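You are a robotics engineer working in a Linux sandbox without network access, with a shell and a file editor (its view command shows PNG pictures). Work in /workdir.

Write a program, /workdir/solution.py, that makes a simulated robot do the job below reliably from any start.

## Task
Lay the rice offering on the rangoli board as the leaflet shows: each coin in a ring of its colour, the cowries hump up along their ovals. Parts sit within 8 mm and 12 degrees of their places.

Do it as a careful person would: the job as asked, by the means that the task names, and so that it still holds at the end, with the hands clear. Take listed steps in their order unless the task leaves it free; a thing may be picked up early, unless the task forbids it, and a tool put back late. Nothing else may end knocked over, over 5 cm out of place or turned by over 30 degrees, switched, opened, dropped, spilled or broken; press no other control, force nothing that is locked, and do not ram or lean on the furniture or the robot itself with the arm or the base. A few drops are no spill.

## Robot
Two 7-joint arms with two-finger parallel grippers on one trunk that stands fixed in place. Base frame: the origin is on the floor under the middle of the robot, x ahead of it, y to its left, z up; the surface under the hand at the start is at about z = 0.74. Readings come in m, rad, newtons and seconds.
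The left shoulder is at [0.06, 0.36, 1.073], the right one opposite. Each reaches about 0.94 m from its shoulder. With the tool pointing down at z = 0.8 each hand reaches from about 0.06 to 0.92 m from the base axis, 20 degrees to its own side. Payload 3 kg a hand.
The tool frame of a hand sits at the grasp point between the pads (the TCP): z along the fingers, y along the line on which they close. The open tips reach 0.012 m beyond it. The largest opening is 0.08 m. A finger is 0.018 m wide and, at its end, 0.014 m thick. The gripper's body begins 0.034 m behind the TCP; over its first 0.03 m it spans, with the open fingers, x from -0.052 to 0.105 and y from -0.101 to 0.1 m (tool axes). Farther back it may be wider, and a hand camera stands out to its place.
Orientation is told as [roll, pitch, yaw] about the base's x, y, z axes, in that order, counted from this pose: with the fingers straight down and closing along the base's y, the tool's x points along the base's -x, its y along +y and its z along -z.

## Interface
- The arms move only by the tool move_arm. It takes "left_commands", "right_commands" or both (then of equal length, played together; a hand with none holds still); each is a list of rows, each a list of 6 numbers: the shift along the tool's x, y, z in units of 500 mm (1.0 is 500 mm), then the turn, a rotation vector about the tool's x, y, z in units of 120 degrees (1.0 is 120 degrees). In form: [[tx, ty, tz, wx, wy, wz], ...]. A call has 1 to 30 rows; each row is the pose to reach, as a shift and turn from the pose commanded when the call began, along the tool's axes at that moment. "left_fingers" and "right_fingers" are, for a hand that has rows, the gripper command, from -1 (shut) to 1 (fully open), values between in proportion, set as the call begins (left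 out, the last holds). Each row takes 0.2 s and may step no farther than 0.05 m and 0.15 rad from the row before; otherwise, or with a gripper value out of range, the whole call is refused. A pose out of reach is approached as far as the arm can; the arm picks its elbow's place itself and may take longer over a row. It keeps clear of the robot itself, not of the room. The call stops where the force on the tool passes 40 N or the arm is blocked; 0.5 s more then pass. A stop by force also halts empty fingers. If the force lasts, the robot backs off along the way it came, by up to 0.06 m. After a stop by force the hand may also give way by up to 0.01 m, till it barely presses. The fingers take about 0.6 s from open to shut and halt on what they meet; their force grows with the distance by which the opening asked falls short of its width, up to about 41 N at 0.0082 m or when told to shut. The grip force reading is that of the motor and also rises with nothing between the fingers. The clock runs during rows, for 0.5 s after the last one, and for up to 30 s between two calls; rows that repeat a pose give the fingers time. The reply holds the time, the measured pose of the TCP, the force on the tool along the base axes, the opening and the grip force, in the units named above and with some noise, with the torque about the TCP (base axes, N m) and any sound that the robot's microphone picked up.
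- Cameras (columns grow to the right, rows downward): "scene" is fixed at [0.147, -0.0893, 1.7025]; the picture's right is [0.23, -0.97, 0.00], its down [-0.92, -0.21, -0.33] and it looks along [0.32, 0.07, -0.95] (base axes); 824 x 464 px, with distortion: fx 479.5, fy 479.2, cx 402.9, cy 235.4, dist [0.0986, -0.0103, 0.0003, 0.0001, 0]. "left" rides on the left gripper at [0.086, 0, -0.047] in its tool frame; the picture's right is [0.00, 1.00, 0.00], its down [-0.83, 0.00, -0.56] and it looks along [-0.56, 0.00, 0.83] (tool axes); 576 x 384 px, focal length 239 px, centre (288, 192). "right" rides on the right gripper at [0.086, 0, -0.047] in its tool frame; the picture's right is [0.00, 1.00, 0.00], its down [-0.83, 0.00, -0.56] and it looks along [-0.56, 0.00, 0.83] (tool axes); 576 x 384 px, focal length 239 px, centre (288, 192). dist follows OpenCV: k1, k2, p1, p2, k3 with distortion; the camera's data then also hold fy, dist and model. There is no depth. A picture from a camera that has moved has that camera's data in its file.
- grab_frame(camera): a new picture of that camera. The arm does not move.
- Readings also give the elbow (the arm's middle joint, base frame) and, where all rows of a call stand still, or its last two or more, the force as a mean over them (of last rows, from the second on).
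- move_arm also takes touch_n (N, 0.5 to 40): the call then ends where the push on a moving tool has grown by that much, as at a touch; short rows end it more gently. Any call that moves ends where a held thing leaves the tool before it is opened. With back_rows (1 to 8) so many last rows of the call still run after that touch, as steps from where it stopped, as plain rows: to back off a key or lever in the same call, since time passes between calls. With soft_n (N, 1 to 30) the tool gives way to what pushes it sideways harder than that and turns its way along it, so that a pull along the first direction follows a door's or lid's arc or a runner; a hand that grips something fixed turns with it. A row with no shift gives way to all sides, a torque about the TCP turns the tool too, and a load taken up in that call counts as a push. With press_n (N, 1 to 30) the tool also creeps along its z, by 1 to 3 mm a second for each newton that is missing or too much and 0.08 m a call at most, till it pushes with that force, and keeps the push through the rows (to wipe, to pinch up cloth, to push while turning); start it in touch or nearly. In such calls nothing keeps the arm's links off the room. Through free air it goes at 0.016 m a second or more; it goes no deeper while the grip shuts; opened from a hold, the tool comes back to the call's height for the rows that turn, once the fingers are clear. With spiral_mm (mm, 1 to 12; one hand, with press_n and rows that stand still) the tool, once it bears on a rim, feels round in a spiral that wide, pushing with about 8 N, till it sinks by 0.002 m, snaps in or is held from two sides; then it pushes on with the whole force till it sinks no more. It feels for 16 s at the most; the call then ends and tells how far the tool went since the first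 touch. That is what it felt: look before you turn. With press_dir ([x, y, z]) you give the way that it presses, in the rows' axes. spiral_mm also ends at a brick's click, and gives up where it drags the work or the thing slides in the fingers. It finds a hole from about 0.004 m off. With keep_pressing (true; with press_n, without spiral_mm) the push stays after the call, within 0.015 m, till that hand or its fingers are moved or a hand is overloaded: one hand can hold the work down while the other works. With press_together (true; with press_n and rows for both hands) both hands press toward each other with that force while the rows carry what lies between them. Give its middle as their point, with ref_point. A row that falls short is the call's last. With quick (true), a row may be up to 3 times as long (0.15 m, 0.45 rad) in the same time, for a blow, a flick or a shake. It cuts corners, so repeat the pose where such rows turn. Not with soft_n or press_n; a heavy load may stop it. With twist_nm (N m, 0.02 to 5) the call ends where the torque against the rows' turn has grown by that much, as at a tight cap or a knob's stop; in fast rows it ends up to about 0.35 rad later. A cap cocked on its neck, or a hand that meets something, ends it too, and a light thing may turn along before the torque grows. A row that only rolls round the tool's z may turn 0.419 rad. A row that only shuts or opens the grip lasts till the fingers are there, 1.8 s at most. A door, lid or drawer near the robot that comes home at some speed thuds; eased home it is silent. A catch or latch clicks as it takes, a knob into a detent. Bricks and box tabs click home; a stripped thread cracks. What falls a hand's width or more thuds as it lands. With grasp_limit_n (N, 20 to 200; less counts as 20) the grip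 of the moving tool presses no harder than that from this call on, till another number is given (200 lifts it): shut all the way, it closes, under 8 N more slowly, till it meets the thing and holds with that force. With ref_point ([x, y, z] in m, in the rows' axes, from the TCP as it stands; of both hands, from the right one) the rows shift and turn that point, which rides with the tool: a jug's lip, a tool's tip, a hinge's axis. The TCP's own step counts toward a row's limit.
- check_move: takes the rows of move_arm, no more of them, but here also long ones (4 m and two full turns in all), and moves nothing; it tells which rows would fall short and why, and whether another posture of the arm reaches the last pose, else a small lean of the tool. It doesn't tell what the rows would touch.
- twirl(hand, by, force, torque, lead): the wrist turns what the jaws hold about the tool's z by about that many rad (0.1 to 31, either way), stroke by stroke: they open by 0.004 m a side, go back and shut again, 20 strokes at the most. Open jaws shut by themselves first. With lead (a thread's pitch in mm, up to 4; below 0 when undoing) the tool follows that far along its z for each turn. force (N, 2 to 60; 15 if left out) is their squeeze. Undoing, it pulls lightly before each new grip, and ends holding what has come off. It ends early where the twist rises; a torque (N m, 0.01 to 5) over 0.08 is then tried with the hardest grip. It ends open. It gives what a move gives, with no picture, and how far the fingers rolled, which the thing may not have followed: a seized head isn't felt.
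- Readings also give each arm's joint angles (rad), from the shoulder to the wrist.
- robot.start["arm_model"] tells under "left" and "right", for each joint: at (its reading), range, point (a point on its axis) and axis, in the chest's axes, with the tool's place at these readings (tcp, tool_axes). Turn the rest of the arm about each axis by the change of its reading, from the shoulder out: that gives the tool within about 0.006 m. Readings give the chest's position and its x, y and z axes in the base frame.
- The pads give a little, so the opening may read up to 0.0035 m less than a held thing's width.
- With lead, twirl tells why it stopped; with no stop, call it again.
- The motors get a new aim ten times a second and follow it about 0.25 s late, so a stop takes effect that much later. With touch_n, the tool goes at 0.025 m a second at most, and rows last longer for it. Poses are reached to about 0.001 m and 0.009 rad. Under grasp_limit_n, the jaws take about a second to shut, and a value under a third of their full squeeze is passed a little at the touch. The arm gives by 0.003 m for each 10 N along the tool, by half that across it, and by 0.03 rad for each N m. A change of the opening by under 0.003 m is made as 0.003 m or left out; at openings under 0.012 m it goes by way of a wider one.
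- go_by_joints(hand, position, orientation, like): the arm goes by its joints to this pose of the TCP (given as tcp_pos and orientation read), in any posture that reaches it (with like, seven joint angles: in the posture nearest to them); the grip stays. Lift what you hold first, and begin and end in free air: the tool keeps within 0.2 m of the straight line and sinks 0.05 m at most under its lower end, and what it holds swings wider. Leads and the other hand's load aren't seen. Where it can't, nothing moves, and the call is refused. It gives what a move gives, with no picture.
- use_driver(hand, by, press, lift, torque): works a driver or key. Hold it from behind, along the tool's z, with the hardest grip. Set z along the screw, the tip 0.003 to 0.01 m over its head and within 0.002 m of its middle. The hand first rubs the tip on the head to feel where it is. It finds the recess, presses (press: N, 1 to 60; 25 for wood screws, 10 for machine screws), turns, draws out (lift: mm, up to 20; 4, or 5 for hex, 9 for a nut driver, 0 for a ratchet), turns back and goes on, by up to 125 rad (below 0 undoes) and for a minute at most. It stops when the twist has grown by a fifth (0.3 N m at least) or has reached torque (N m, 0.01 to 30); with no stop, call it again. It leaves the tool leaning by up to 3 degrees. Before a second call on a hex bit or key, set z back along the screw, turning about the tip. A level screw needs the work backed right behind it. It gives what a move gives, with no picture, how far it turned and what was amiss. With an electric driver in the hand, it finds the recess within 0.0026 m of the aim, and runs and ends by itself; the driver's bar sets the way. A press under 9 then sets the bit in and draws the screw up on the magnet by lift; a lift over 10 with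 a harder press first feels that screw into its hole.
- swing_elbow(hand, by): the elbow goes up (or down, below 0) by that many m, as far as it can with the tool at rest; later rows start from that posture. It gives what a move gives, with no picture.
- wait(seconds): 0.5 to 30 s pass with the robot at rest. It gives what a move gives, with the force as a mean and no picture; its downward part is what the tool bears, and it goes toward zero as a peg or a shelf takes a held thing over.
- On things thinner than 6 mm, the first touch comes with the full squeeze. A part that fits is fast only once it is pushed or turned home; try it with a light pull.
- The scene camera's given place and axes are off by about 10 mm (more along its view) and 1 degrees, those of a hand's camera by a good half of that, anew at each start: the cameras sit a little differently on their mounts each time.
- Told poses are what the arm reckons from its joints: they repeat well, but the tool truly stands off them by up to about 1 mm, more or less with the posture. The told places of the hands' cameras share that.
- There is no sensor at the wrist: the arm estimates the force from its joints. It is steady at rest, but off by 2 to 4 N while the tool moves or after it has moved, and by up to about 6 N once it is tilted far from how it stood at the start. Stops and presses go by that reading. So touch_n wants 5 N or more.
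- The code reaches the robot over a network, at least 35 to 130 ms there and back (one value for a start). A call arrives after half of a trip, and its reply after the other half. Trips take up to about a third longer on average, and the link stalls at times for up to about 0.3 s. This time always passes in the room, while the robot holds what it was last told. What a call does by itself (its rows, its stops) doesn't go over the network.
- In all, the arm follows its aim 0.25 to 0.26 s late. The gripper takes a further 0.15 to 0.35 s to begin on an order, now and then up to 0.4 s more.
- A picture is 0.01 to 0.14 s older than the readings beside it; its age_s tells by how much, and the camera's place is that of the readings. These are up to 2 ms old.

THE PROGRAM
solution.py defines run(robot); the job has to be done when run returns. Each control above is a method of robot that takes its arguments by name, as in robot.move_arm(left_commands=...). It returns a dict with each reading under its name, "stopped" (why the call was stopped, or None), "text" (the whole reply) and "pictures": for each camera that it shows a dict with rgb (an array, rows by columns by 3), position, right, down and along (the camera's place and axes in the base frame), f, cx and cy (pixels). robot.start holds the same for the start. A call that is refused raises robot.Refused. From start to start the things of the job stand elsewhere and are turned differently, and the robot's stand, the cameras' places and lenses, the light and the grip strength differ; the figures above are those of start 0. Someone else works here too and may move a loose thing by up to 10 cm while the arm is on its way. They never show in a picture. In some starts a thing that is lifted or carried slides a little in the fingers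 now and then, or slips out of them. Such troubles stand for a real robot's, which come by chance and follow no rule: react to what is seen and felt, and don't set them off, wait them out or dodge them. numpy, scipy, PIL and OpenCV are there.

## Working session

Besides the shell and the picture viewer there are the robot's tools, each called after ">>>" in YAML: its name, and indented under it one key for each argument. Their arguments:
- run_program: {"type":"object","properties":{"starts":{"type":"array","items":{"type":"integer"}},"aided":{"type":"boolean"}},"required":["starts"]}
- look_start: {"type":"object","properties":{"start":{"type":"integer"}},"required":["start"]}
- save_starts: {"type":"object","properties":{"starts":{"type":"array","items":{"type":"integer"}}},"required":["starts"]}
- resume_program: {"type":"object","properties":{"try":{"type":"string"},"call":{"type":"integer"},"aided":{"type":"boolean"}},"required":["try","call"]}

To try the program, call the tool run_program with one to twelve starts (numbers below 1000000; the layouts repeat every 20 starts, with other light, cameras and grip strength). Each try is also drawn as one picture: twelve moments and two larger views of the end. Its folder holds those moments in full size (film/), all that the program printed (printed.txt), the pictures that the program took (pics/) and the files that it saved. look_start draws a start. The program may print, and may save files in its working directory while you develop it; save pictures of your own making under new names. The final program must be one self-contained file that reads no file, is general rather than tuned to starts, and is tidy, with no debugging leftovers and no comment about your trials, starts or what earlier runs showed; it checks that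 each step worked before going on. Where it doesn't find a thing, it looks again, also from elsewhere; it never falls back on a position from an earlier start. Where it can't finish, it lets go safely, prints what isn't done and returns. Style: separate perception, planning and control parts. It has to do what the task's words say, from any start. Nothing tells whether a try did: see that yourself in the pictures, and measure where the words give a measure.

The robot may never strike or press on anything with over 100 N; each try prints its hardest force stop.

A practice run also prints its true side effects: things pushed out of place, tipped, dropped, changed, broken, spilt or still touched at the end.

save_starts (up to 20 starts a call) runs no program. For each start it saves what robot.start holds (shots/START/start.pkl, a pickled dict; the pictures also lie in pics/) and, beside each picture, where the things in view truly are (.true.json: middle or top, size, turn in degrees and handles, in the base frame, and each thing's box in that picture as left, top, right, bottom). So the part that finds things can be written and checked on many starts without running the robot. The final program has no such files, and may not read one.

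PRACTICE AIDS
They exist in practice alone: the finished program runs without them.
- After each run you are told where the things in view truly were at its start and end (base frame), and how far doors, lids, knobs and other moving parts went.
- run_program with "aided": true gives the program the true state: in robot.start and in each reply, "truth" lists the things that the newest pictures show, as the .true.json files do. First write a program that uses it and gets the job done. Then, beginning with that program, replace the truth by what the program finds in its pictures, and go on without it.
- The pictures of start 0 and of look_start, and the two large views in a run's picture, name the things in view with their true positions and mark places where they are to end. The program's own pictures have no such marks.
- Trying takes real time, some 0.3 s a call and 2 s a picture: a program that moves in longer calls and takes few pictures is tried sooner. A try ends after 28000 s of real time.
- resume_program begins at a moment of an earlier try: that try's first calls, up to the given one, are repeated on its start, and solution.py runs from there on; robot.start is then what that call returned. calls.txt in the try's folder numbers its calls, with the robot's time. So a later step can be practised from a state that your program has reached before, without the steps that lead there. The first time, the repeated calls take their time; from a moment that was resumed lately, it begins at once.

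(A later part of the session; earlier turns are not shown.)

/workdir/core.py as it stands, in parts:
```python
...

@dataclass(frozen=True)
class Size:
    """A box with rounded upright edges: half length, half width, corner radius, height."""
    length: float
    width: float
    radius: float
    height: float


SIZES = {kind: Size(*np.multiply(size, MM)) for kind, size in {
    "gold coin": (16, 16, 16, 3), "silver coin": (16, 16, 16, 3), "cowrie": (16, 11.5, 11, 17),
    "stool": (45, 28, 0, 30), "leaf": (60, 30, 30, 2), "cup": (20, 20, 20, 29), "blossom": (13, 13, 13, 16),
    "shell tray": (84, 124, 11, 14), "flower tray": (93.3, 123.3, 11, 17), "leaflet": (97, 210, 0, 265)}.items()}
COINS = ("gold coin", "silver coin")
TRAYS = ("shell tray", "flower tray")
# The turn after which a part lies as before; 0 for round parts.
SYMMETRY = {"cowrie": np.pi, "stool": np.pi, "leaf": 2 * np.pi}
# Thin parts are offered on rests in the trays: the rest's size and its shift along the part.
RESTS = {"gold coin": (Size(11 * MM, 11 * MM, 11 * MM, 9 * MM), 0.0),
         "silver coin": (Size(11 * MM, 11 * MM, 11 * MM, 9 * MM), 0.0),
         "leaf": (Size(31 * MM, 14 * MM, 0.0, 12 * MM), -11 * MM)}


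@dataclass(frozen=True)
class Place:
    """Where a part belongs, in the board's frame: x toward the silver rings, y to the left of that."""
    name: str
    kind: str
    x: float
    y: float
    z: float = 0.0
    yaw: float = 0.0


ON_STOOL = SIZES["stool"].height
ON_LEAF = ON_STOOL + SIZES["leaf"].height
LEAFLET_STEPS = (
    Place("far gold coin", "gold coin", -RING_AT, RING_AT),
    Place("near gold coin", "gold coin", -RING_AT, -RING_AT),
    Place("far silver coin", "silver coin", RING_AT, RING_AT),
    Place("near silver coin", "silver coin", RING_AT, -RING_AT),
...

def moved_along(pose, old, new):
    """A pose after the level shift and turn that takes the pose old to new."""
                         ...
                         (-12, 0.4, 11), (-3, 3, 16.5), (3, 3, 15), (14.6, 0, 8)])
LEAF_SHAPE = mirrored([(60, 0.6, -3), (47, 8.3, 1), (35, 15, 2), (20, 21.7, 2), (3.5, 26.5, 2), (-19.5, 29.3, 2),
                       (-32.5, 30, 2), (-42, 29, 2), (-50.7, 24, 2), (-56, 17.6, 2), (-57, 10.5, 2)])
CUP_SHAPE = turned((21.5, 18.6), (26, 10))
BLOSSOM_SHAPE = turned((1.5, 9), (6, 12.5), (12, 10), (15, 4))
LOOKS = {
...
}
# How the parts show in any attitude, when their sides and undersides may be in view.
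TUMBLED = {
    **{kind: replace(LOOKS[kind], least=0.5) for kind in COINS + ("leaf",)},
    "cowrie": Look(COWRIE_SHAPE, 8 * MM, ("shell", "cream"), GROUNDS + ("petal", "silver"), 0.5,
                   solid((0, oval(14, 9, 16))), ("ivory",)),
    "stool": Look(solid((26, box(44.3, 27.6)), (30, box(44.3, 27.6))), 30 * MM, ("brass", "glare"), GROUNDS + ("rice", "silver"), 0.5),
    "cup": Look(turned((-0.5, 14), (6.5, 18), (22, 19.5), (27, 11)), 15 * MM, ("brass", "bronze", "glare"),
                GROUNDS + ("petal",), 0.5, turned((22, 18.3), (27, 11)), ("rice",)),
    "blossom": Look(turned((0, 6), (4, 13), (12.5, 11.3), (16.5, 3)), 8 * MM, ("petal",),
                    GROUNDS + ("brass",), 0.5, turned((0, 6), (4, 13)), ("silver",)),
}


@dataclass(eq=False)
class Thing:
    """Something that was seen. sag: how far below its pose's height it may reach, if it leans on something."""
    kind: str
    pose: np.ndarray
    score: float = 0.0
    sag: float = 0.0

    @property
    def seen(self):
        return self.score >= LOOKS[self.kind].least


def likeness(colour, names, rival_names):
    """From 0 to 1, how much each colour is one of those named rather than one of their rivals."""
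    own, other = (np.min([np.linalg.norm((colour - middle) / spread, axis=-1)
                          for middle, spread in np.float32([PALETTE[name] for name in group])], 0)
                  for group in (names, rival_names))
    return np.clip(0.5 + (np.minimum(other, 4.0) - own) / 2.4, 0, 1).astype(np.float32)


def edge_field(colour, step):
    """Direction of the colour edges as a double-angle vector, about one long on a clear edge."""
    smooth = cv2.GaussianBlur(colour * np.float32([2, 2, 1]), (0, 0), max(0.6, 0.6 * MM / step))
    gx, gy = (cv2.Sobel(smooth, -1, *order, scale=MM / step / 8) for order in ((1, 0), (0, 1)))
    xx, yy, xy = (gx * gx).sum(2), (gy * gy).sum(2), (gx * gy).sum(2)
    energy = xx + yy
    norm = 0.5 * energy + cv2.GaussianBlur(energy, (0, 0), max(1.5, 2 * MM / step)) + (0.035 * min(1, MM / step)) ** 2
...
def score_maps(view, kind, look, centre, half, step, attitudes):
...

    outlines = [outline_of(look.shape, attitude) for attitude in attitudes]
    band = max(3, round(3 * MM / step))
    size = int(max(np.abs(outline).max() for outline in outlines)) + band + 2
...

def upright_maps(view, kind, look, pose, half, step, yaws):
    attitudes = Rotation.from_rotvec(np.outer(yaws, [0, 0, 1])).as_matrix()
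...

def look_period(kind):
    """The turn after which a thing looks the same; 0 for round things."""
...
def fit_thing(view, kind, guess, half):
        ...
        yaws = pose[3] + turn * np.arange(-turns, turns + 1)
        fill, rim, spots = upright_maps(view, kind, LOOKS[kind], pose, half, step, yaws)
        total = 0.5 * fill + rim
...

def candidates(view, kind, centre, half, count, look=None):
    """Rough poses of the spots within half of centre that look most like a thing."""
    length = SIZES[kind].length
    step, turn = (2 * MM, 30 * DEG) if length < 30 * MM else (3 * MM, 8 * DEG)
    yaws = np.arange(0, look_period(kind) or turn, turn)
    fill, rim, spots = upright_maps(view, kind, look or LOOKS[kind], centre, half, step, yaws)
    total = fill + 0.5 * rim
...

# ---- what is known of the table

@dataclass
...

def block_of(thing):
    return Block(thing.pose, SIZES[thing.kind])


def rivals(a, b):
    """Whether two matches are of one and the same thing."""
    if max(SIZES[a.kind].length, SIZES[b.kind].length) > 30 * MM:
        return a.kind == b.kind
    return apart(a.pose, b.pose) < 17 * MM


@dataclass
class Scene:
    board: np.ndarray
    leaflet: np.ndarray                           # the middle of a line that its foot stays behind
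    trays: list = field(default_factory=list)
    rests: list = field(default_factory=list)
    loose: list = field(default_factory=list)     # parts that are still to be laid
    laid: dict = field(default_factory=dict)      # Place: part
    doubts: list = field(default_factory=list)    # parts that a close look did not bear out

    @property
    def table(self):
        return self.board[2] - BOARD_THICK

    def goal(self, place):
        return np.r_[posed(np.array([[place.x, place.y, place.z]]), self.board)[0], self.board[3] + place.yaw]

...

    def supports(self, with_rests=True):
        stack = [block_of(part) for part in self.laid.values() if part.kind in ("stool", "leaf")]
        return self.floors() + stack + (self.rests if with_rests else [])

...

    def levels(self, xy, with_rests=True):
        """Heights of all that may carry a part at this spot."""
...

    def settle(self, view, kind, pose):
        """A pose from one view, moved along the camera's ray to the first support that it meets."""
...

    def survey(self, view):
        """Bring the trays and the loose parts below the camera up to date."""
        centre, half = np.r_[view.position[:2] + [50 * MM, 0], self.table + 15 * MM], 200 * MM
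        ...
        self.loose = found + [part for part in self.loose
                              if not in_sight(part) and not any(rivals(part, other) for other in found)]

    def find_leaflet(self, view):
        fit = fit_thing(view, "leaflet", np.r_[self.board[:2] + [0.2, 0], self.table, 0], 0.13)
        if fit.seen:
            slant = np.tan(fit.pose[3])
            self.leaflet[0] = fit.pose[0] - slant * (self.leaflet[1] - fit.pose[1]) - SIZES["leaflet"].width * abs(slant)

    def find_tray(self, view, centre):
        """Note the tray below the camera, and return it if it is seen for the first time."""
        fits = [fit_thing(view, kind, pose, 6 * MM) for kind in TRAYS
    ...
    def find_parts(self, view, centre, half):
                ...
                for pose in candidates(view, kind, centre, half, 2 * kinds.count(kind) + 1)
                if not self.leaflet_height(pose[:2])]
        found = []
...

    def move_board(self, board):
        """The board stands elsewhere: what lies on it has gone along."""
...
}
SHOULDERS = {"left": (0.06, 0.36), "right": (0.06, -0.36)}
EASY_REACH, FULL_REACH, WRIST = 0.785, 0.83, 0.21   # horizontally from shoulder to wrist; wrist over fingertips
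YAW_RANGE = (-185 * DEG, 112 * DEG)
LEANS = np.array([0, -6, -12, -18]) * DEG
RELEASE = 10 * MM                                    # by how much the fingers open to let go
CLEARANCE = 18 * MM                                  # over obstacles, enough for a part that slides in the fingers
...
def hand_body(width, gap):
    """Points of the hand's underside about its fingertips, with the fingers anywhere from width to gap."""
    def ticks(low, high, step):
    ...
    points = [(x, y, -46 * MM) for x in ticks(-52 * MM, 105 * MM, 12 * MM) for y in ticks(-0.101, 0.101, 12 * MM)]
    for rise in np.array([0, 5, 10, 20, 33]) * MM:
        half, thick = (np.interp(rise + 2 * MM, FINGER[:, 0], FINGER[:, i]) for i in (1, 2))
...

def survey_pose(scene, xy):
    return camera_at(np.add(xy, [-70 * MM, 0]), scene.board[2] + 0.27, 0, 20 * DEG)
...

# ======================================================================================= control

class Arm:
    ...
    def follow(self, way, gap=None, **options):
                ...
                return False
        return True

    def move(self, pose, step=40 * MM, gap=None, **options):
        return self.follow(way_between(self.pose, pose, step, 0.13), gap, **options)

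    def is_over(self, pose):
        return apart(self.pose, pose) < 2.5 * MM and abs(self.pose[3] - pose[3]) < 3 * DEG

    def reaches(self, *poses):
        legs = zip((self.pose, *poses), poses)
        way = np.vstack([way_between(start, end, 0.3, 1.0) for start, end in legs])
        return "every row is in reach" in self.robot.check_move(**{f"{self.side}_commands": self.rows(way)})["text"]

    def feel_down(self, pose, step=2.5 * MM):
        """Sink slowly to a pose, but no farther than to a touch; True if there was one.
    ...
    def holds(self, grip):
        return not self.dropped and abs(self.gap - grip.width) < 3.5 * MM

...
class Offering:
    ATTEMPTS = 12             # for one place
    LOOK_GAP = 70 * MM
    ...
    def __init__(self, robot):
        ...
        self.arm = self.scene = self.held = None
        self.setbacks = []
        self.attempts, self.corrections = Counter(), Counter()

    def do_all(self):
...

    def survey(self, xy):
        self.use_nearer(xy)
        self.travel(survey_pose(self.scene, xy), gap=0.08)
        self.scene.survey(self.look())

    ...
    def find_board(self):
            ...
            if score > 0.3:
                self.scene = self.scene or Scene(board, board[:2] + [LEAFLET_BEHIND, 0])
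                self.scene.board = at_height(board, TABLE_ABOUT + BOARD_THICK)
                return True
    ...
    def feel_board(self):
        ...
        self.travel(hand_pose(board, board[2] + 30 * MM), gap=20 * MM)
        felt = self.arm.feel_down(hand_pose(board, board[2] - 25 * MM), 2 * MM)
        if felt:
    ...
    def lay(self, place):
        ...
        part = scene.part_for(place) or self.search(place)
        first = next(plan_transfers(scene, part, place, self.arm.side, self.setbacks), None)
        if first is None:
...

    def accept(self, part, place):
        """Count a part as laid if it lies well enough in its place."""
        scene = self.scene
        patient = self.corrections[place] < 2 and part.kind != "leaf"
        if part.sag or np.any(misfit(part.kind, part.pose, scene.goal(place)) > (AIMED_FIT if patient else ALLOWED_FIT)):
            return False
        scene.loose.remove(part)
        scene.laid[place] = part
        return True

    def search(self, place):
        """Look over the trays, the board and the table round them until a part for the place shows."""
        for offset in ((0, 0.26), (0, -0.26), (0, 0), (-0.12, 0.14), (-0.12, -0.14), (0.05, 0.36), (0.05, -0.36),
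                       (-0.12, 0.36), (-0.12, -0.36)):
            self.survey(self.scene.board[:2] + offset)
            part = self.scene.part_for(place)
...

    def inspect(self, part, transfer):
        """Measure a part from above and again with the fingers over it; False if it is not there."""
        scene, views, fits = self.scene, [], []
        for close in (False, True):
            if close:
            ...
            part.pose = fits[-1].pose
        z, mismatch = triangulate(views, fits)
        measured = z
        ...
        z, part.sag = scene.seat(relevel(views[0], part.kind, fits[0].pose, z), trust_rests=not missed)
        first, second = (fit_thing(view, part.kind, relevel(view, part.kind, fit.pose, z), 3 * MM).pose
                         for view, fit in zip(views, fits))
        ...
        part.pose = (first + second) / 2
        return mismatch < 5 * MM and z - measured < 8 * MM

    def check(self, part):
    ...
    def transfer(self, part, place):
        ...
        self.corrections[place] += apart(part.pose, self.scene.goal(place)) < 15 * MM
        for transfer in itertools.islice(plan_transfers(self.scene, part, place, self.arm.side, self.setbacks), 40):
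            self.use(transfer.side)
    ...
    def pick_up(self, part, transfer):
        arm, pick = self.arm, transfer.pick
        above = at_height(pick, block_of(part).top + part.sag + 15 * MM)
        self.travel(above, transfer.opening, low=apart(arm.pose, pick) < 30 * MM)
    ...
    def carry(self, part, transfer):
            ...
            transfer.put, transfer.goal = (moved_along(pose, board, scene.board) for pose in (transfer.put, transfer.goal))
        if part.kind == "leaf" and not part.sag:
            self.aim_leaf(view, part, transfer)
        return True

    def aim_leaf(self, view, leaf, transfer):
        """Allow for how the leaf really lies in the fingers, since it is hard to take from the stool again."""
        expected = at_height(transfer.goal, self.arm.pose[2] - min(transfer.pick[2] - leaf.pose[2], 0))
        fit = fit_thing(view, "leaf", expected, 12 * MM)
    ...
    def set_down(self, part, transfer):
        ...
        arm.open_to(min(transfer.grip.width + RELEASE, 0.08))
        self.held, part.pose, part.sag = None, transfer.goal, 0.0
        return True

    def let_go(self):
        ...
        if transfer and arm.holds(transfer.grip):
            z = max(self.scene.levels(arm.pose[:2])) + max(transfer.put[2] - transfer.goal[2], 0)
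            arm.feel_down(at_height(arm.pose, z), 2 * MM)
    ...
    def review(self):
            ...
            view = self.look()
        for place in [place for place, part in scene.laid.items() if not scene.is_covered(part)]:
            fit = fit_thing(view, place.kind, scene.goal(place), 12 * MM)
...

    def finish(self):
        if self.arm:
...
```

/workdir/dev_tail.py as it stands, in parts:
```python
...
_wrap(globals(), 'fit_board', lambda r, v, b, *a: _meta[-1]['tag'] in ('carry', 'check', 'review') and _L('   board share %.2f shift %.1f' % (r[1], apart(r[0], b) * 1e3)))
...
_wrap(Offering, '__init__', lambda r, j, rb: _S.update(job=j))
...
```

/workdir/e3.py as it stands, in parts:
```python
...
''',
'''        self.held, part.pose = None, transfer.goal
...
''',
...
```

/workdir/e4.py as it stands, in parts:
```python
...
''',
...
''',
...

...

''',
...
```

```bash
cd /workdir
cat > e5.py <<'E'
from ed import sub
def cut(a,b,new):
    s=open('core.py').read(); i=s.index(a); j=s.index(b,i); open('core.py','w').write(s[:i]+new+s[j:])
# ---- constants
sub('''TRAYS = ("shell tray", "flower tray")
''','''SMALL = COINS + ("cowrie", "cup", "blossom")
TRAYS = ("shell tray", "flower tray")
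''')
sub('''def moved_along(''','''def yawed(yaws):
    return Rotation.from_rotvec(np.multiply.outer(yaws, [0, 0, 1]))


def tilted(most, spacing, yaws):
    """Attitudes with these yaws and with tilts to all sides, spread evenly up to an angle."""
    rings = [oval(angle, angle, max(1, round(2 * np.pi * np.sin(angle) / spacing)))
             for angle in np.arange(0, most + DEG, spacing)]
    tilts = Rotation.from_rotvec(np.insert(np.vstack(rings), 2, 0, axis=1))
    return Rotation.concatenate([tilts * yawed(yaw) for yaw in yaws])


def split_attitude(attitude):
    """An attitude as a yaw followed by a tilt: a rotation vector about a level axis."""
    _, _, z, w = attitude.as_quat()
    yaw = wrap(2 * np.arctan2(z, w))
    return yaw, (attitude * yawed(-yaw)).as_rotvec()


def moved_along(''')
cut('# How the parts show in any attitude','def likeness(','''# How the parts show in any attitude, when their sides and undersides may be in view.
TUMBLED = {
    "gold coin": replace(LOOKS["gold coin"], least=1.0),
    "silver coin": replace(LOOKS["silver coin"], least=1.15),
    "cowrie": Look(COWRIE_BODY, 8 * MM, ("shell", "cream"), GROUNDS + ("petal", "silver"), 1.0, COWRIE_BASE, ("ivory",)),
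    "stool": Look(solid((26, box(44.3, 27.6)), (30, box(44.3, 27.6))), 30 * MM, ("brass", "glare"),
                  GROUNDS + ("rice", "silver"), 0.9),
    "leaf": replace(LOOKS["leaf"], least=0.8),
    "cup": Look(CUP_BODY, 15 * MM, ("brass", "bronze", "glare"), GROUNDS + ("petal",), 1.0,
                turned((22, 18.3), (27, 11)), ("rice",)),
    "blossom": Look(turned((0, 6), (4, 13), (12.5, 11.3), (16.5, 3)), 8 * MM, ("petal",), GROUNDS + ("brass",), 1.2,
                    turned((0, 6), (4, 13)), ("silver",)),
}
# The points with which a part can touch something.
BODIES = {kind: solid(*((z / MM, resample(rounded_box(SIZES[kind]), 64) / MM) for z in (0, SIZES[kind].height)))
          for kind in TUMBLED} | {"cowrie": COWRIE_BODY, "cup": CUP_BODY}


@dataclass(eq=False)
class Thing:
    """Something that was seen. Unless it lies flat on a support, it has a tilt about its middle."""
    kind: str
    pose: np.ndarray
    score: float = 0.0
    tilt: np.ndarray = None

    @property
    def seen(self):
        return self.score >= LOOKS[self.kind].least

    @property
    def flat(self):
        return self.tilt is None

    @property
    def attitude(self):
        return yawed(self.pose[3]) if self.flat else Rotation.from_rotvec(self.tilt) * yawed(self.pose[3])

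    @property
    def middle(self):
        return self.pose[:3] + [0, 0, SIZES[self.kind].height / 2]

    def placed(self, points):
        """Points of its own frame in the base frame."""
        return self.attitude.apply(points - (self.middle - self.pose[:3])) + self.middle


''')
sub('''LEAF_SHAPE = ''','''COWRIE_BASE = solid((0, oval(14, 9, 16)))
COWRIE_BODY = np.vstack([COWRIE_SHAPE, COWRIE_BASE * [0.8, 0.8, 1]])
LEAF_SHAPE = ''')
sub('''BLOSSOM_SHAPE = ''','''CUP_BODY = turned((0, 14), (6.5, 18), (22, 19.5), (27, 11))
BLOSSOM_SHAPE = ''')
# ---- matching
sub('''    outlines = [outline_of(look.shape, attitude) for attitude in attitudes]
''','''    attitudes = attitudes.as_matrix()
    outlines = [outline_of(look.shape, attitude) for attitude in attitudes]
''')
cut('def upright_maps(','def look_period(','''def upright_maps(view, kind, pose, half, step, yaws):
    look = LOOKS[kind]
    return score_maps(view, kind, look, pose[:3] + [0, 0, look.level], half, step, yawed(yaws))


''')
sub("upright_maps(view, kind, LOOKS[kind], pose,","upright_maps(view, kind, pose,")
sub("upright_maps(view, kind, look or LOOKS[kind], centre,","upright_maps(view, kind, centre,")
sub("count, look=None):","count):")
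sub("    large = SIZES[kind].length > 30 * MM\n","    large = kind not in SMALL\n")
sub('''    step, turn = (2 * MM, 30 * DEG) if length < 30 * MM else''','''    step, turn = (2 * MM, 30 * DEG) if kind in SMALL else''')
sub('''# ---- what is known of the table
''','''def best_attitude(views, kind, centre, half, step, attitudes):
    """The score, the point within half of centre and the attitude on which several views agree best."""
    ticks = np.arange(-round(half / step), round(half / step) + 1) * step
    points, total = centre + np.stack(np.meshgrid(ticks, ticks, ticks), -1), 0
    for view in views:
        shown_at = (cast(view, points, centre[2]) - centre[:2]) / step
        reach = np.ceil(np.abs(shown_at).max())
        fill, rim, _ = score_maps(view, kind, TUMBLED[kind], centre, reach * step, step, attitudes)
        column, row = np.moveaxis(np.round(shown_at + reach).astype(int), -1, 0)
        total = total + (fill + rim)[:, row, column] / len(views)
    best = np.unravel_index(total.argmax(), total.shape)
    return total[best], points[best[1:]], attitudes[best[0]]


def fit_tumbled(views, kind, middle, yaw):
    """The best match for a part in any attitude near a point, from views of all its sides."""
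    most, turn = (30 * DEG, 15 * DEG) if kind not in SMALL else (75 * DEG, 15 * DEG) if kind in COINS else (np.pi, 30 * DEG)
    yaws = yaw + (np.arange(-2, 3) * 8 * DEG if kind not in SMALL else np.arange(12 if kind in SYMMETRY else 1) * turn)
    half_height = np.array([0, 0, SIZES[kind].height / 2])
    lift = [0, 0, TUMBLED[kind].level] - half_height
    score, centre, attitude = best_attitude(views, kind, middle + lift, 16.5 * MM, 1.5 * MM, tilted(most, turn, yaws))
    steps = np.array([step for step in itertools.product((0, -1, 1), repeat=3) if kind in SYMMETRY or not step[2]])
    for turn in turn * 0.65 ** np.arange(1, 8):
        attitudes = attitude * Rotation.from_rotvec(steps * turn)
        score, centre, attitude = best_attitude(views, kind, centre, 2.1 * MM, 0.7 * MM, attitudes)
    yaw, tilt = split_attitude(attitude)
    return Thing(kind, np.r_[centre - attitude.apply(lift) - half_height, yaw], score, tilt)


def identify(views, part):
    """A part's match in views of all its sides; None if it is not there or is something else."""
    fit = fit_tumbled(views, part.kind, part.middle, part.pose[3])
    others = (fit_tumbled(views, kind, fit.middle, 0) for kind in SMALL if kind != part.kind and part.kind in SMALL)
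    if fit.score < TUMBLED[part.kind].least or any(other.score > fit.score and apart(other.pose, fit.pose) < 10 * MM
                                                   for other in others):
        return None
    return fit


def tumbled_map(view, kind, centre, half):
    """For every spot within half of centre, the best score of a part in any attitude, its yaw and the spot."""
    if kind not in SMALL:
        attitudes = yawed(np.arange(0, SYMMETRY[kind], 8 * DEG))
    elif kind in SYMMETRY:
        attitudes = tilted(np.pi, 60 * DEG, np.arange(6) * 30 * DEG)
    else:
        attitudes = tilted(60 * DEG, 30 * DEG, [0]) if kind in COINS else tilted(np.pi, 45 * DEG, [0])
    fill, rim, spots = score_maps(view, kind, TUMBLED[kind], centre, half, 1.5 * MM, attitudes)
    yaws = np.array([split_attitude(attitude)[0] for attitude in attitudes])
    return (fill + rim).max(0), yaws[(fill + rim).argmax(0)], spots


# ---- what is known of the table
''')
# ---- scene
cut('def block_of(','@dataclass\nclass Scene','''def block_of(thing):
    size = SIZES[thing.kind]
    if thing.flat:
        return Block(thing.pose, size)
    body = thing.placed(BODIES[thing.kind])
    length, width = np.abs((body[:, :2] - thing.pose[:2]) @ turn2(thing.pose[3])).max(0)
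    return Block(at_height(thing.pose, body[:, 2].min()),
                 Size(length, width, min(size.radius, length, width), np.ptp(body[:, 2])))


def shown_at(view, thing, z):
    """Where a thing shows in a view, on the plane at height z."""
    return cast(view, thing.pose[:3] + [0, 0, LOOKS[thing.kind].level], z)


def rivals(view, a, b):
    """Whether two matches are of one and the same thing."""
    if a.kind in SMALL and b.kind in SMALL:
        return apart(shown_at(view, a, a.pose[2]), shown_at(view, b, a.pose[2])) < 17 * MM
    return a.kind == b.kind


def look_alike(a, b):
    return a.kind == b.kind or {a.kind, b.kind} <= {"silver coin", "cup", "blossom"}


''')
sub('''    def supports(self, with_rests=True):''','''    def supports(self):''')
sub('''stack + (self.rests if with_rests else [])''','''stack + self.rests''')
cut('    def levels(','    def settle(','''    def levels(self, xy):
        """Heights of all that may carry a part at this spot."""
        floor = max([self.table] + [block.top for block in self.floors() if block.distance(xy) < 0])
        return [floor] + [block.top for block in self.supports() if block.distance(xy) < 0 and block.top > floor]

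    def nearest_level(self, pose):
        return min(self.levels(pose[:2]), key=lambda z: abs(z - pose[2]))

    def take_over(self, part, fit):
        """Give a part the pose of its match from all sides, or the flat one that this stands for."""
        z, rim_rise = self.nearest_level(fit.pose), np.linalg.norm(fit.tilt) * SIZES[part.kind].length
        flat = abs(z - fit.pose[2]) < 3 * MM and rim_rise < 5.5 * MM
        part.pose, part.tilt = (at_height(fit.pose, z), None) if flat else (fit.pose, fit.tilt)
        self.loose = [other for other in self.loose if other is part or other.kind not in SMALL
                      or part.kind not in SMALL or np.linalg.norm(other.middle - part.middle) > 17 * MM]

    def is_covered(self, part):
        """Whether a later part or a loose one lies on a part."""
        return (any(block_of(other).distance(part.pose[:2]) < SIZES[part.kind].width for other in self.loose)
                or any(other.pose[2] > part.pose[2] + MM and block_of(part).distance(other.pose[:2]) < 0
                       for other in self.laid.values()))

''')
sub('''    def survey(self, view):
        """Bring the trays and the loose parts below the camera up to date."""''','''    def survey(self, view, lost=None):
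        """Bring the trays and the loose parts below the camera up to date; lost: a kind that may have toppled."""''')
sub('''not any(rivals(part, other) for other in found)]
''','''not any(rivals(view, part, other) for other in found)]
        if lost:
            self.find_stray(view, lost, centre, half)
''')
cut('''                if not self.leaflet_height(pose[:2])]''','    def move_board(','''                if self.on_table(view, pose)]
        found = []
        for fit in sorted(fits, key=lambda fit: -fit.score):
            known = found + [part for part in self.laid.values() if look_alike(fit, part)]
            if fit.seen and not any(rivals(view, fit, other) for other in known):
                found.append(fit)
        return found

    def find_stray(self, view, kind, centre, half):
        """Note the best match for a part in any attitude that the known parts do not account for."""
        look = TUMBLED[kind]
        z = self.table + 8 * MM + look.level
        scores, yaws, spots = tumbled_map(view, kind, at_height(centre, z), half)
        for part in self.parts() + self.doubts:
            near = np.linalg.norm(spots - shown_at(view, part, z), axis=2) < max(SIZES[kind].length, 17 * MM)
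            if part in self.doubts:
                scores[near] -= 0.3 * (part.kind == kind)
            else:
                scores[near] -= 9 if part.kind == kind else 0.35 * (part not in self.loose and kind in SMALL)
        best = np.unravel_index(scores.argmax(), scores.shape)
        pose = np.r_[spots[best], z - LOOKS[kind].level, yaws[best]]
        if scores[best] > look.least and self.on_table(view, pose):
            self.loose.append(Thing(kind, self.settle(view, kind, pose), scores[best] - 0.5, np.zeros(3)))
            if self.loose[-1] not in self.credible(kind):
                self.loose.pop()

    def on_table(self, view, pose):
        """Whether a spot lies neither on the leaflet nor beyond the table's near edge, where all is grey."""
        around = view.sample(view.colour, posed(oval(35 * MM, 35 * MM, 24), pose)[None])[0]
        inside = pose[0] > self.board[0] - BOARD_HALF or any(block.distance(pose[:2]) < 0 for block in self.floors())
        return not self.leaflet_height(pose[:2]) and (inside or np.mean(np.abs(around[:, 0]) > 0.15) > 0.4)

    def credible(self, kind):
        """The loose parts of a kind that were seen best, as many as are still wanted."""
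        def credit(part):
            return part.score - 0.3 * sum(doubt.kind == kind and apart(doubt.pose, part.pose) < 12 * MM
                                          for doubt in self.doubts)

        wanted = sum(place.kind == kind and place not in self.laid for place in LEAFLET_STEPS)
        return sorted((part for part in self.loose if part.kind == kind and credit(part) > 0), key=credit)[-wanted:]

    def part_for(self, place):
        return min(self.credible(place.kind), key=lambda part: apart(part.pose, self.goal(place)), default=None)

''')
# ---- planning
cut('@dataclass(frozen=True)\nclass Grip','SHOULDERS =','''@dataclass(frozen=True)
class Grip:
    """A way to hold a part. The pads bear on it at level over its underside and at shift along it. The
    fingertips reach beyond that by overlap, or by up to slack less. turn: the hand's yaw against the
    part's (None: any). give: by how much the opening may differ from width while the part is held."""
    width: float
    level: float
    overlap: float
    slack: float
    turn: float = None
    shift: float = 0.0
    cost: float = 0.0
    give: float = 3.5 * MM
    soft: bool = False


COIN_GRIP = Grip(31 * MM, 1.5 * MM, 3 * MM, 2.2 * MM)
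GRIPS = {
    "gold coin": [COIN_GRIP],
    "silver coin": [COIN_GRIP],
    "cowrie": [Grip(21.3 * MM, 5 * MM, 3.5 * MM, 3 * MM, turn=0.0),
               Grip(30.6 * MM, 5 * MM, 3.5 * MM, 2 * MM, turn=np.pi / 2, cost=3)],
    "stool": [Grip(55.8 * MM, 28 * MM, 11 * MM, 8 * MM, turn=0.0)],
    "leaf": [Grip(58.5 * MM, 1 * MM, 4.5 * MM, 4.2 * MM, turn=0.0, shift=shift * MM, cost=cost)
             for shift, cost in ((-20, 0), (-32, 2), (-10, 4))],
    "cup": [Grip(39.2 * MM, 18 * MM, 9 * MM, 8 * MM)],
    "blossom": [Grip(26 * MM, 8 * MM, 6.5 * MM, 4 * MM, soft=True)],
}
''')
sub('''LEANS = np.array([0, -6, -12, -18]) * DEG
''','''LEANS = np.array([0, -6, -12, -18]) * DEG           # of the hand, to reach far
PITCHES = np.array([-28, -22, -16, -8, 0, 10, 20, 30, 38, 46]) * DEG   # of the hand, to right a part
''')
sub('''    for rise in np.array([0, 5, 10, 20, 33]) * MM:''','''    points += [(x, y, -rise * MM) for rise in (100, 150, 200, 250) for x, y in oval(65 * MM, 65 * MM, 8)]
    for rise in np.array([0, 5, 10, 20, 33]) * MM:''')
sub('''"""Points of the hand's underside about its fingertips, with''','''"""Points of the hand and wrist about the fingertips, with''')
cut('@dataclass\nclass Transfer','def survey_pose(','''@dataclass
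class Transfer:
    """One hand's way of taking a part to a goal pose. Fingertips that stay above highest would miss the part;
    with touch_down they feel for the surface under it first. At the end the part hangs by hang under them."""
    side: str
    grip: Grip
    opening: float
    pick: np.ndarray
    cost: float
    highest: float = 0.0
    touch_down: bool = False
    put: np.ndarray = None
    goal: np.ndarray = None
    hang: float = 0.0


def strain(side, pose):
    """The cost of a hand pose for an arm: high near the end of its reach, and infinite beyond."""
    reach = apart(pose[:2] + WRIST * np.sin(pose[4]) * heading(pose[3]), SHOULDERS[side])
    if reach > FULL_REACH or not YAW_RANGE[0] < pose[3] < YAW_RANGE[1]:
        return np.inf
    return reach / 2 + max(reach - EASY_REACH, 0) / (3 * MM)


def corner_dip(pose):
    """By how much a leaning finger's corner lies under its tip."""
    return FINGER[0, 1] * abs(np.sin(pose[4]))


class Planner:
    """Finds the transfers of a part toward a place, the best first. A part that does not lie flat is turned
    upright between pick and put, in several transfers by way of a free spot if need be. While the board's
    middle is free, a part may be set down there for another grip or for the other hand.
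    setbacks are hand poses at which a grasp has failed."""

    def __init__(self, scene, part, place, side, setbacks):
        self.scene, self.part, self.goal, self.setbacks = scene, part, scene.goal(place), setbacks
        beside = part.pose[1] - scene.board[1]
        self.side = side if abs(beside) < BOARD_HALF else "left" if beside > 0 else "right"
        self.pitches, self.pitch_cost = (LEANS, 1 / (6 * DEG)) if part.flat else (PITCHES, 1 / (20 * DEG))
        self.parking = [] if part.flat or part.kind not in SMALL else list(self.parking_poses())

    def __iter__(self):
        stages, order = (self.fit_pick, self.puts, self.fit_put), itertools.count()
        queue = sorted((pick.cost, next(order), 0, pick) for pick in self.picks())
        while queue and queue[0][0] < np.inf:
            _, _, stage, transfer = heapq.heappop(queue)
            if stage == len(stages):
                yield transfer
                continue
            for option in stages[stage](transfer):
                heapq.heappush(queue, (option.cost, next(order), stage + 1, option))

    def holds(self):
        """The grips with the hand's yaw for them, and the angle by which the jaws then stand askew to the part."""
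        axes = self.part.attitude.as_matrix()
        for grip in GRIPS[self.part.kind]:
            if grip.turn is None:
                for yaw in np.arctan2(axes[1, 2], axes[0, 2]) + np.arange(-24, 24) * 15 * DEG:
                    yield grip, yaw, np.arcsin(abs(heading(yaw + np.pi / 2) @ axes[:2, 2]))
            else:
                x, y, z = axes[:, :2] @ heading(grip.turn + np.pi / 2)
                for yaw in wrap(np.arctan2(-x, y), np.pi) + np.array([-np.pi, 0, np.pi]):
                    yield grip, yaw, np.arcsin(min(abs(z), 1))

    def picks(self):
        """All ways to take hold of the part, before obstacles are considered."""
        part = self.part
        body = part.placed(BODIES[part.kind])
        for (grip, yaw, skew), pitch in itertools.product(self.holds(), self.pitches):
            if skew > 50 * DEG:
                continue
            centre = part.placed(np.array([grip.shift, 0, grip.level]))
            pick = hand_pose(centre, centre[2], yaw, pitch)
            pick[:3] += tool_axes(pick)[:, 2] * (grip.overlap + grip.width / 2 * np.sin(skew) * np.cos(pitch))
            width = grip.width
            if not part.flat:
                width = max(width, 2 * np.abs((body[:, :2] - centre[:2]) @ heading(yaw + np.pi / 2)).max())
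                grip = replace(grip, give=grip.give + 1.5 * MM + grip.width / 4 * np.sin(skew))
            cost = grip.cost + abs(pitch) * self.pitch_cost + skew / (1 * DEG if grip.soft else 3 * DEG)
            cost += 12 * sum(apart(pose, pick) < 8 * MM and abs(wrap(pose[3] - yaw, np.pi)) < 25 * DEG
                             for pose in self.setbacks)
            for side, (play, play_cost) in itertools.product(SHOULDERS, ((14.5 * MM, 0), (8 * MM, 4))):
                effort = cost + play_cost + 8 * (side != self.side) + strain(side, pick)
                yield Transfer(side, grip, min(width + play, 0.08), pick, effort)

    def room(self, pose, body, slack):
        """The cost of the hand's lying among the other things at a pose, and by how much it has to stay higher."""
        choices = []
        for margin, cost in ((4 * MM, 0), (2 * MM, 3), (0.5 * MM, 11)):
            rise = max(lowest(self.scene, body, [pose], margin, without=self.part) + 0.4 * MM - pose[2], 0)
            choices.append((cost + 6 * rise / slack, rise) if rise < slack else (BLOCKED + rise / MM, slack))
            if rise < 0.01 * MM:
                break
        return min(choices)

    def fit_pick(self, transfer):
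        grip, pick = transfer.grip, transfer.pick
        slack = grip.slack + corner_dip(pick) / 2
        cost, rise = self.room(pick, hand_body(grip.width, transfer.opening), slack)
        yield replace(transfer, pick=at_height(pick, pick[2] + rise), cost=transfer.cost + cost, highest=pick[2] + slack,
                      touch_down=grip.level < grip.overlap < grip.level + rise)

    def parking_poses(self):
        """For every pitch, a few hand poses with their cost at free spots of the trays and the board."""
        scene, part, spots = self.scene, self.part, []
        for floor in scene.floors():
            xy = posed(grid((0, 0), 0.1, 25 * MM, 0).reshape(-1, 3), floor.pose)[:, :2]
            others = [block for block in scene.obstacles(part) if block.top > floor.top]
            room = np.min([-floor.distance(xy)] + [block.distance(xy) for block in others], 0) - SIZES[part.kind].length
            spots += [(apart(spot, part.pose) / (40 * MM) - min(free, 60 * MM) / (10 * MM), spot, floor)
                      for spot, free in zip(xy, room) if free > 20 * MM]
        spots.sort(key=lambda spot: spot[0])
        body = hand_body(0, GRIPS[part.kind][-1].width + RELEASE)
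        for pitch in PITCHES:
            options = []
            for (cost, spot, floor), quarter in itertools.product(spots[:30], range(-2, 2)):
                pose = hand_pose(spot, floor.top, wrap(floor.pose[3], np.pi / 2) + quarter * np.pi / 2, pitch)
                height = lowest(scene, body, [pose], 6 * MM, without=part) - floor.top
                options.append((cost + height / (2 * MM) + strain(self.side, pose), cost, pose))
            yield from (option[1:] for option in heapq.nsmallest(4, options, key=lambda option: option[0]))

    def turned_over(self, pick, pitch):
        """The part's yaw and its angle of tilt once the hand that holds it has gone to this pitch."""
        about = np.r_[heading(pick[3] + np.pi / 2), 0] * (pitch - pick[4])
        yaw, tilt = split_attitude(Rotation.from_rotvec(about) * self.part.attitude)
        return yaw, np.linalg.norm(tilt)

    def puts(self, transfer):
        """All ways to set the part down after a pick, before obstacles are considered."""
        scene, part, pick = self.scene, self.part, transfer.pick
        goals = [(self.goal, 0)]
        if part.flat and part.kind in SMALL and apart(part.pose, scene.board) > 20 * MM and not any(
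                place.kind == "stool" for place in scene.laid):
            goals.append((np.r_[scene.board[:3], self.goal[3]], 30))
        period = SYMMETRY.get(part.kind, np.pi / 4)
        easy = np.pi / 2 if transfer.grip.soft or part.kind == "leaf" else 0.0
        for pitch in pick[4:5] if part.flat else PITCHES:
            yaw, tilt = self.turned_over(pick, pitch)
            ends = [(cost + (tilt / (8 * DEG)) ** 2 + 0.5 * abs(pick[3] + turn - easy), hand_pose(goal, goal[2], pick[3] + turn, pitch))
                    for goal, cost in goals for turn in wrap(goal[3] - yaw, period) + period * np.arange(-4, 5)]
            ends += [(20 + cost + tilt / (3 * DEG), pose) for cost, pose in self.parking if pose[4] == pitch]
            for cost, put in ends:
                turn = put[3] - pick[3]
                cost += transfer.cost + abs(turn) + abs(pitch) * self.pitch_cost + strain(transfer.side, put)
                if cost < np.inf:
                    yield replace(transfer, put=put, goal=np.r_[put[:3], yaw + turn], cost=cost)

    def fit_put(self, transfer):
        part, grip, goal = self.part, transfer.grip, transfer.goal
        turn = tool_axes(transfer.put) @ tool_axes(transfer.pick).T
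        body = (part.placed(BODIES[part.kind]) - part.middle) @ turn.T
        put = np.r_[goal[:3] + turn @ (transfer.pick[:3] - part.middle) - [0, 0, body[:, 2].min()], transfer.put[3:]]
        hang = put[2] - goal[2]
        put[2] = max(put[2], goal[2] + 0.4 * MM + corner_dip(put))
        cost, rise = self.room(put, hand_body(grip.width, grip.width + RELEASE), 3 * MM if part.flat else 8 * MM)
        fall = put[2] - goal[2] - hang + rise
        yield replace(transfer, put=at_height(put, put[2] + rise), hang=hang,
                      cost=transfer.cost + cost + max(fall - 4 * MM, 0) / MM)


def loaded_body(part, transfer):
    """Points of the hand together with those of the part that it holds."""
    body = np.vstack([BODIES[part.kind] * [share, share, 1] for share in (1, 0.65, 0.3)])
    load = (part.placed(body) - transfer.pick[:3]) @ tool_axes(transfer.pick)
    return np.vstack([hand_body(transfer.grip.width, transfer.grip.width), load])


''')
sub('''# ======================================================================================= control
''','''def all_round_poses(scene, part):
    """Hand poses in which the camera sees a part from four sides."""
    z = max(scene.board[2], part.middle[2] - 10 * MM) + 135 * MM
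    return [camera_at(part.pose[:2] - 0.1 * heading(yaw), z, yaw) for yaw in np.array([85, -5, -95, -180]) * DEG]


# ======================================================================================= control
''')
sub("abs(self.gap - grip.width) < 3.5 * MM","abs(self.gap - grip.width) < grip.give")
# ---- job
sub("ATTEMPTS = 12 ","ATTEMPTS = 16 ")
sub('''        self.setbacks = []
''','''        self.setbacks = []
        self.upset = set()    # kinds of which a part may have toppled
''')
sub('''    def survey(self, xy):''','''    def survey(self, xy, lost):''')
sub("self.scene.survey(self.look())","self.scene.survey(self.look(), lost)")
sub("board[2] - 25 * MM), 2 * MM)","board[2] - 25 * MM), 1.2 * MM)")
cut('''        first = next(plan_transfers(scene''','''    def accept(''','''        if not (part.flat and part.kind not in self.upset and self.inspect(part, place) or self.examine(part)):
            scene.doubts.append(part)
            self.look_again(part, part.pose)
            return
        if not self.accept(part, place):
            if not self.transfer(part, place):
                self.upset.add(part.kind)
                self.look_again(part, self.arm.pose)
                self.review()
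                return
            if not (self.check(part) and self.accept(part, place)):
                return
        if self.attempts[place] > 1:
            self.review()

    def look_again(self, part, pose):
        self.scene.loose.remove(part)
        self.survey(pose[:2], part.kind)

''')
sub("if part.sag or np.any(misfit","if not part.flat or np.any(misfit")
sub("self.survey(self.scene.board[:2] + offset)","self.survey(self.scene.board[:2] + offset, place.kind)")
cut('''    def inspect(''','''        for close in''','''    def plan(self, part, place):
        return iter(Planner(self.scene, part, place, self.arm.side, self.setbacks))

    def inspect(self, part, place):
        """Measure a part from above and again with the fingers over it; False unless it lies flat there."""
        scene, views, fits = self.scene, [], []
        transfer = next(self.plan(part, place), None)
        if transfer is None:
            return False
        self.use(transfer.side)
''')
cut('''        z, mismatch = triangulate''','''        first, second = ''','''        measured, mismatch = triangulate(views, fits)
        z = scene.nearest_level(relevel(views[0], part.kind, fits[0].pose, measured))
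        if mismatch > 5 * MM or not -6 * MM < measured - z < 4 * MM:
            return False
''')
sub('''        return mismatch < 5 * MM and z - measured < 8 * MM
''','''        return True

    def examine(self, part):
        """Measure a part in whatever attitude from four sides; False if it is not there."""
        self.use_nearer(part.pose)
        poses, views = all_round_poses(self.scene, part), []
        for pose in sorted(poses, key=lambda pose: pose[3], reverse=self.arm.pose[3] > -45 * DEG):
            self.travel(pose, gap=0.08)
            views.append(self.look())
        fit = identify(views, part)
        if fit:
            self.scene.take_over(part, fit)
        return fit is not None
''')
sub('''        if fit.seen:
            part.pose = fit.pose
        return fit.seen
''','''        if fit.seen:
            part.pose = fit.pose
        else:
            self.upset.add(part.kind)
        return fit.seen
''')
sub("itertools.islice(plan_transfers(self.scene, part, place, self.arm.side, self.setbacks), 40)","itertools.islice(self.plan(part, place), 100)")
sub("block_of(part).top + part.sag + 15 * MM","block_of(part).top + 15 * MM")
sub('''if part.kind == "leaf" and not part.sag:''','''if part.kind == "leaf":''')
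sub("self.aim_leaf(view, part, transfer)","self.aim_leaf(view, transfer)")
sub("def aim_leaf(self, view, leaf, transfer)","def aim_leaf(self, view, transfer)")
sub("min(transfer.pick[2] - leaf.pose[2], 0)","min(transfer.hang, 0)")
sub('''        self.held, part.pose, part.sag = None, transfer.goal, 0.0
''','''        self.held, part.pose = None, transfer.goal
        if not part.flat:
            part.tilt = np.zeros(3)   # how it has settled remains to be seen
''')
sub("max(transfer.put[2] - transfer.goal[2], 0)","max(transfer.hang, 0)")
cut('''        for place in [place for place, part in scene.laid.items() if not''','''    def finish(''','''        for place, part in list(scene.laid.items()):
            if scene.is_covered(part):
                continue
            fit = fit_thing(view, place.kind, scene.goal(place), 12 * MM)
            if not (fit.seen and self.lies_well(fit, place) or self.examine(part) and self.lies_well(part, place)):
                self.upset.add(part.kind)
                scene.loose.append(scene.laid.pop(place))

''')
cut('''        scene = self.scene
        patient =''','''    def search(''','''        patient = self.corrections[place] < 2 and part.kind != "leaf"
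        if not self.lies_well(part, place, AIMED_FIT if patient else ALLOWED_FIT):
            return False
        self.scene.loose.remove(part)
        self.scene.laid[place] = part
        return True

    def lies_well(self, part, place, limits=ALLOWED_FIT):
        return part.flat and np.all(misfit(part.kind, part.pose, self.scene.goal(place)) <= limits)

''')
sub("'SAG %.0f' % (p.sag * 1e3) if p.sag else '', _truth(p.kind, p.pose)))","""_truth(p.kind, p.pose)))
_wrap(globals(), 'identify', lambda r, v, p: _L('  examine #%d' % _meta[-1]['call'], p.kind, 'NONE' if r is None else '%s tilt %.0f @%.0f %.2f %s' % (_p(r.pose), np.linalg.norm(r.tilt) / DEG, np.arctan2(r.tilt[1], r.tilt[0]) / DEG, r.score, _truth(r.kind, r.pose))))""",path='dev_tail.py')
sub("lambda r, s, v: _L(' SURVEY","lambda r, s, v, *a: _L(' SURVEY",path='dev_tail.py')
sub("(p.kind[:6], _p(p.pose)","(p.kind[:6] + '*' * (not p.flat), _p(p.pose)",path='dev_tail.py')
E
python e5.py && ./mk.sh && cat t11.py | head -40
```

```text
from core import *; import pickle,glob,time
def p(p): return '(%.0f %.0f %.1f y%.0f l%.0f)'%(*(p[:3]*1e3),p[3]/DEG,p[4]/DEG)
for f in sorted(glob.glob('v/scene*.pkl'))[:12]:
    sc=pickle.load(open(f,'rb')); o=[]; t0=time.time()
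    for pl in LEAFLET_STEPS:
        part=sc.part_for(pl); t=next(plan_transfers(sc,part,pl,'left',[]))
        lv=passing_height(sc,loaded_body(part,t),t.pick,t.put,part)
        o.append('%s%s %.0f>%.0f%s c%.0f h%.0f%s'%(t.side[0],pl.kind[:3],t.pick[3]/DEG,t.put[3]/DEG,' l%.0f'%(t.pick[4]/DEG) if t.pick[4] else '',t.cost,lv*1e3,' TD'*int(t.touch_down)+' RELAY'*int(apart(t.goal,sc.goal(pl))>.01)))
        part.pose=sc.goal(pl); sc.loose.remove(part); sc.laid[pl]=part
    print(f[7:9],'%.1fs'%(time.time()-t0),'; '.join(o))
```

```bash
cd /workdir && cat > t11.py <<'E'
from core import *; import pickle,glob,time
for f in sorted(glob.glob('v/scene*.pkl'))[:6]:
    sc=pickle.load(open(f,'rb')); o=[]; t0=time.time(); sc.doubts=[]; sc.leaflet=sc.board[:2]+[.16,0]
    for pl in LEAFLET_STEPS:
        part=sc.part_for(pl); t=next(iter(Planner(sc,part,pl,'left',[])))
        o.append('%s%s %.0f>%.0f%s c%.0f z%.1f/%.1f%s'%(t.side[0],pl.kind[:3],t.pick[3]/DEG,t.put[3]/DEG,' l%.0f'%(t.pick[4]/DEG) if t.pick[4] else '',t.cost,(t.pick[2]-part.pose[2])*1e3,(t.put[2]-t.goal[2])*1e3,' TD'*int(t.touch_down)+' RELAY'*int(apart(t.goal,sc.goal(pl))>.01)))
        part.pose=sc.goal(pl); sc.loose.remove(part); sc.laid[pl]=part
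    print(f[7:9],'%.1fs'%(time.time()-t0),'; '.join(o))
E
python t11.py | cut -c1-420 | head -3
cat > t23.py <<'E'
from t16 import *; import time,sys
from multiprocessing import Pool
def one(i):
    c=cases[i]; t=c['t']; k=t['kind']; V=[view(x) for x in c['views']]
    board,trays,laid=pickle.loads(c['survey']['scene']); sc=Scene(board,board[:2]+[.16,0],[Thing(*x) for x in trays])
    todo=list(LEAFLET_STEPS)
    for kk,p in laid:
        pl=min((q for q in todo if q.kind==kk),key=lambda q:apart(sc.goal(q),p)); todo.remove(pl); sc.laid[pl]=Thing(kk,p)
    place=[q for q in todo if q.kind==k][0]
    sc.survey(view(c['survey']),k); part=min((p for p in sc.loose if p.kind==k),key=lambda p:apart(p.pose,t['centre']),default=None)
    if part is None or apart(part.pose,t['centre'])>.02: return '%d %s t%d NOT SURVEYED'%(i,k,t['tilt'])
    fit=fit_tumbled(V,k,part.middle,part.pose[3]); sc.take_over(part,fit); t0=time.process_time()
    P=Planner(sc,part,place,c['survey']['hand'],[]); x=next(iter(P)); res=P.turned_over(x.pick,x.put[4])[1]/DEG
    return '%d %s t%d %s p%.0f>%.0f y%.0f>%.0f r%.0f c%.0f%s f%.0f %.0fs'%(i,k[:4],t['tilt'],'FLAT' if part.flat else '',x.pick[4]/DEG,x.put[4]/DEG,x.pick[3]/DEG,x.put[3]/DEG,res,x.cost,' PARK'*int(apart(x.goal,sc.goal(place))>.005),(x.put[2]-x.goal[2]-x.hang)*1e3,time.process_time()-t0)
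if __name__=='__main__':
    cv2.setNumThreads(1)
    I=[i for i,c in enumerate(cases) if c['views'] and c['t']['tilt']>1 and (len(sys.argv)<2 or str(i) in sys.argv[1:])]; I.sort(key=lambda i:cases[i]['t']['kind'])
    print(' | '.join(Pool(2).map(one,I)))
E
time python t23.py
```

```text
22 2.3s lgol 30>32 c1 z-1.5/0.4; lgol -30>-28 c1 z-1.5/0.4; lsil 45>2 c1 z-1.5/0.4; lsil -30>-28 c1 z-1.5/0.4; lcow -2>1 c8 z1.5/1.5; lcow 89>1 c5 z1.5/1.5; lcow 91>1 c5 z1.5/1.5; lcow -90>-89 c1 z1.5/1.5; rsto -103>-89 c2 z17.0/17.0; rlea 77>91 c5 z-3.5/0.4; rcup -60>-46 l-6 c3 z9.0/9.0; rblo 30>89 c1 z1.5/1.5; rblo 45>104 c6 z2.4/2.4
40 2.7s lgol 0>1 c4 z-1.5/0.4; lgol -45>-44 c1 z-1.5/0.4; lsil 0>1 c1 z-1.5/0.4; lsil -30>-29 c1 z-1.5/0.4; lcow -2>0 c11 z1.5/1.5; lcow 87>0 c5 z1.5/1.5; lcow 90>0 c5 z1.5/1.5; lcow -91>-90 c1 z1.5/1.5; rsto -88>-90 c1 z17.0/17.0; rlea 93>90 c5 z-3.5/0.4; rcup -30>-32 c3 z12.4/12.4; rblo 45>88 c1 z1.5/1.5; rblo 60>103 c6 z2.4/2.4
41 2.5s lgol -45>-9 c1 z-1.5/0.4; lgol 30>21 c1 z-1.5/0.4; lsil 45>36 c1 z-1.5/0.4; lsil 30>21 c1 z-1.5/0.4; lcow -1>-9 c8 z1.5/1.5; lcow -88>-9 c5 z1.5/1.5; lcow -90>-9 c2 z1.5/1.5; lcow 92>81 c1 z1.5/1.5; rsto 90>81 c1 z17.0/17.0; rlea 91>81 c5 z-3.5/0.4; rcup 30>20 c3 z12.4/12.4; rblo 45>80 c3 z2.4/2.4; rblo 90>80 c6 z2.4/2.4
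8 blos t90  p10>-22 y85>76 r68 c92 PARK f1 4s | 9 blos t180  p0>46 y-107>-104 r132 c74 PARK f0 5s | 24 blos t180  p38>-22 y-90>-88 r118 c65 PARK f0 5s | 39 blos t180  p10>-28 y86>77 r143 c73 PARK f1 5s | 40 blos t90  p-16>46 y89>91 r28 c133 f0 4s | 59 blos t180  p46>-28 y26>4 r100 c60 PARK f0 6s | 3 cowr t20  p-22>0 y-89>-90 r5 c21 f5 2s | 4 cowr t28  p0>20 y-49>-8 r19 c126 f2 2s | 14 cowr t38  p10>-22 y57>9 r14 c118 f0 2s | 18 cowr t20  p0>0 y-0>1 r17 c25 f0 2s | 19 cowr t28  p0>0 y-16>-1 r27 c28 f0 2s | 20 cowr t26  p0>20 y-47>-3 r11 c118 f1 2s | 27 cowr t127  p-22>46 y-5>-10 r64 c171 PARK f0 2s | 34 cowr t122  p-22>46 y-101>-179 r54 c49 PARK f0 2s | 35 cowr t11 FLAT p0>0 y-3>1 r0 c4 f0 0s | 52 cowr t26  p0>20 y-15>-0 r11 c117 f1 2s | 76 cowr t11 FLAT p0>0 y2>-3 r0 c7 f0 0s | 78 cowr t122  p-8>46 y101>87 r68 c49 PARK f0 2s | 89 cowr t27  p30>-8 y103>-86 r10 c20 f5 3s | 90 cowr t32  p-8>0 y-62>-90 r23 c20 f3 2s | 7 cup t23  p0>-22 y-94>-81 r2 c3 f0 2s | 38 cup t84  p46>-28 y-108>-74 r13 c12 f0 3s | 30 gold t17  p0>-16 y-49>-46 r1 c8 f3 2s | 41 gold t18  p0>-22 y-47>-51 r2 c7 f3 2s | 48 gold t19  p0>20 y-101>-96 r2 c110 f2 4s | 68 gold t29  p10>-16 y-80>-78 r2 c6 f4 2s | 69 gold t23  p0>-22 y101>90 r2 c108 f3 4s | 88 gold t30  p20>38 y85>86 r11 c13 f6 2s | 15 leaf t6  p0>-8 y79>89 r2 c111 f0 1s | 37 leaf t8  p0>-8 y81>91 r1 c111 f1 1s | 56 leaf t6  p0>0 y94>94 r3 c12 f2 1s | 74 leaf t22  p0>0 y84>89 r21 c121 f0 1s | 93 leaf t2  p-28>-22 y91>92 r4 c12 f0 1s | 2 silv t32  p20>46 y39>37 r8 c23 f4 4s | 11 silv t28  p30>0 y-91>-91 r2 c9 f0 2s | 17 silv t29  p30>0 y-89>-89 r1 c10 f0 2s | 43 silv t16  p-22>0 y-90>-95 r3 c9 f0 3s | 50 silv t9  p-16>-16 y-17>-13 r9 c6 f3 2s | 51 silv t24  p20>0 y-87>-84 r5 c3 f0 2s | 61 silv t21  p20>0 y-94>-92 r1 c2 f2 2s | 5 stoo t17  p0>-16 y-92>-90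 r4 c7 f0 0s | 29 stoo t11  p0>10 y84>80 r3 c2 f0 0s | 47 stoo t21  p0>0 y84>86 r12 c8 f0 0s | 87 stoo t12  p10>0 y-85>-89 r17 c12 f0 0s
real	3m42.360s
user	7m5.198s
sys	0m1.937s
```

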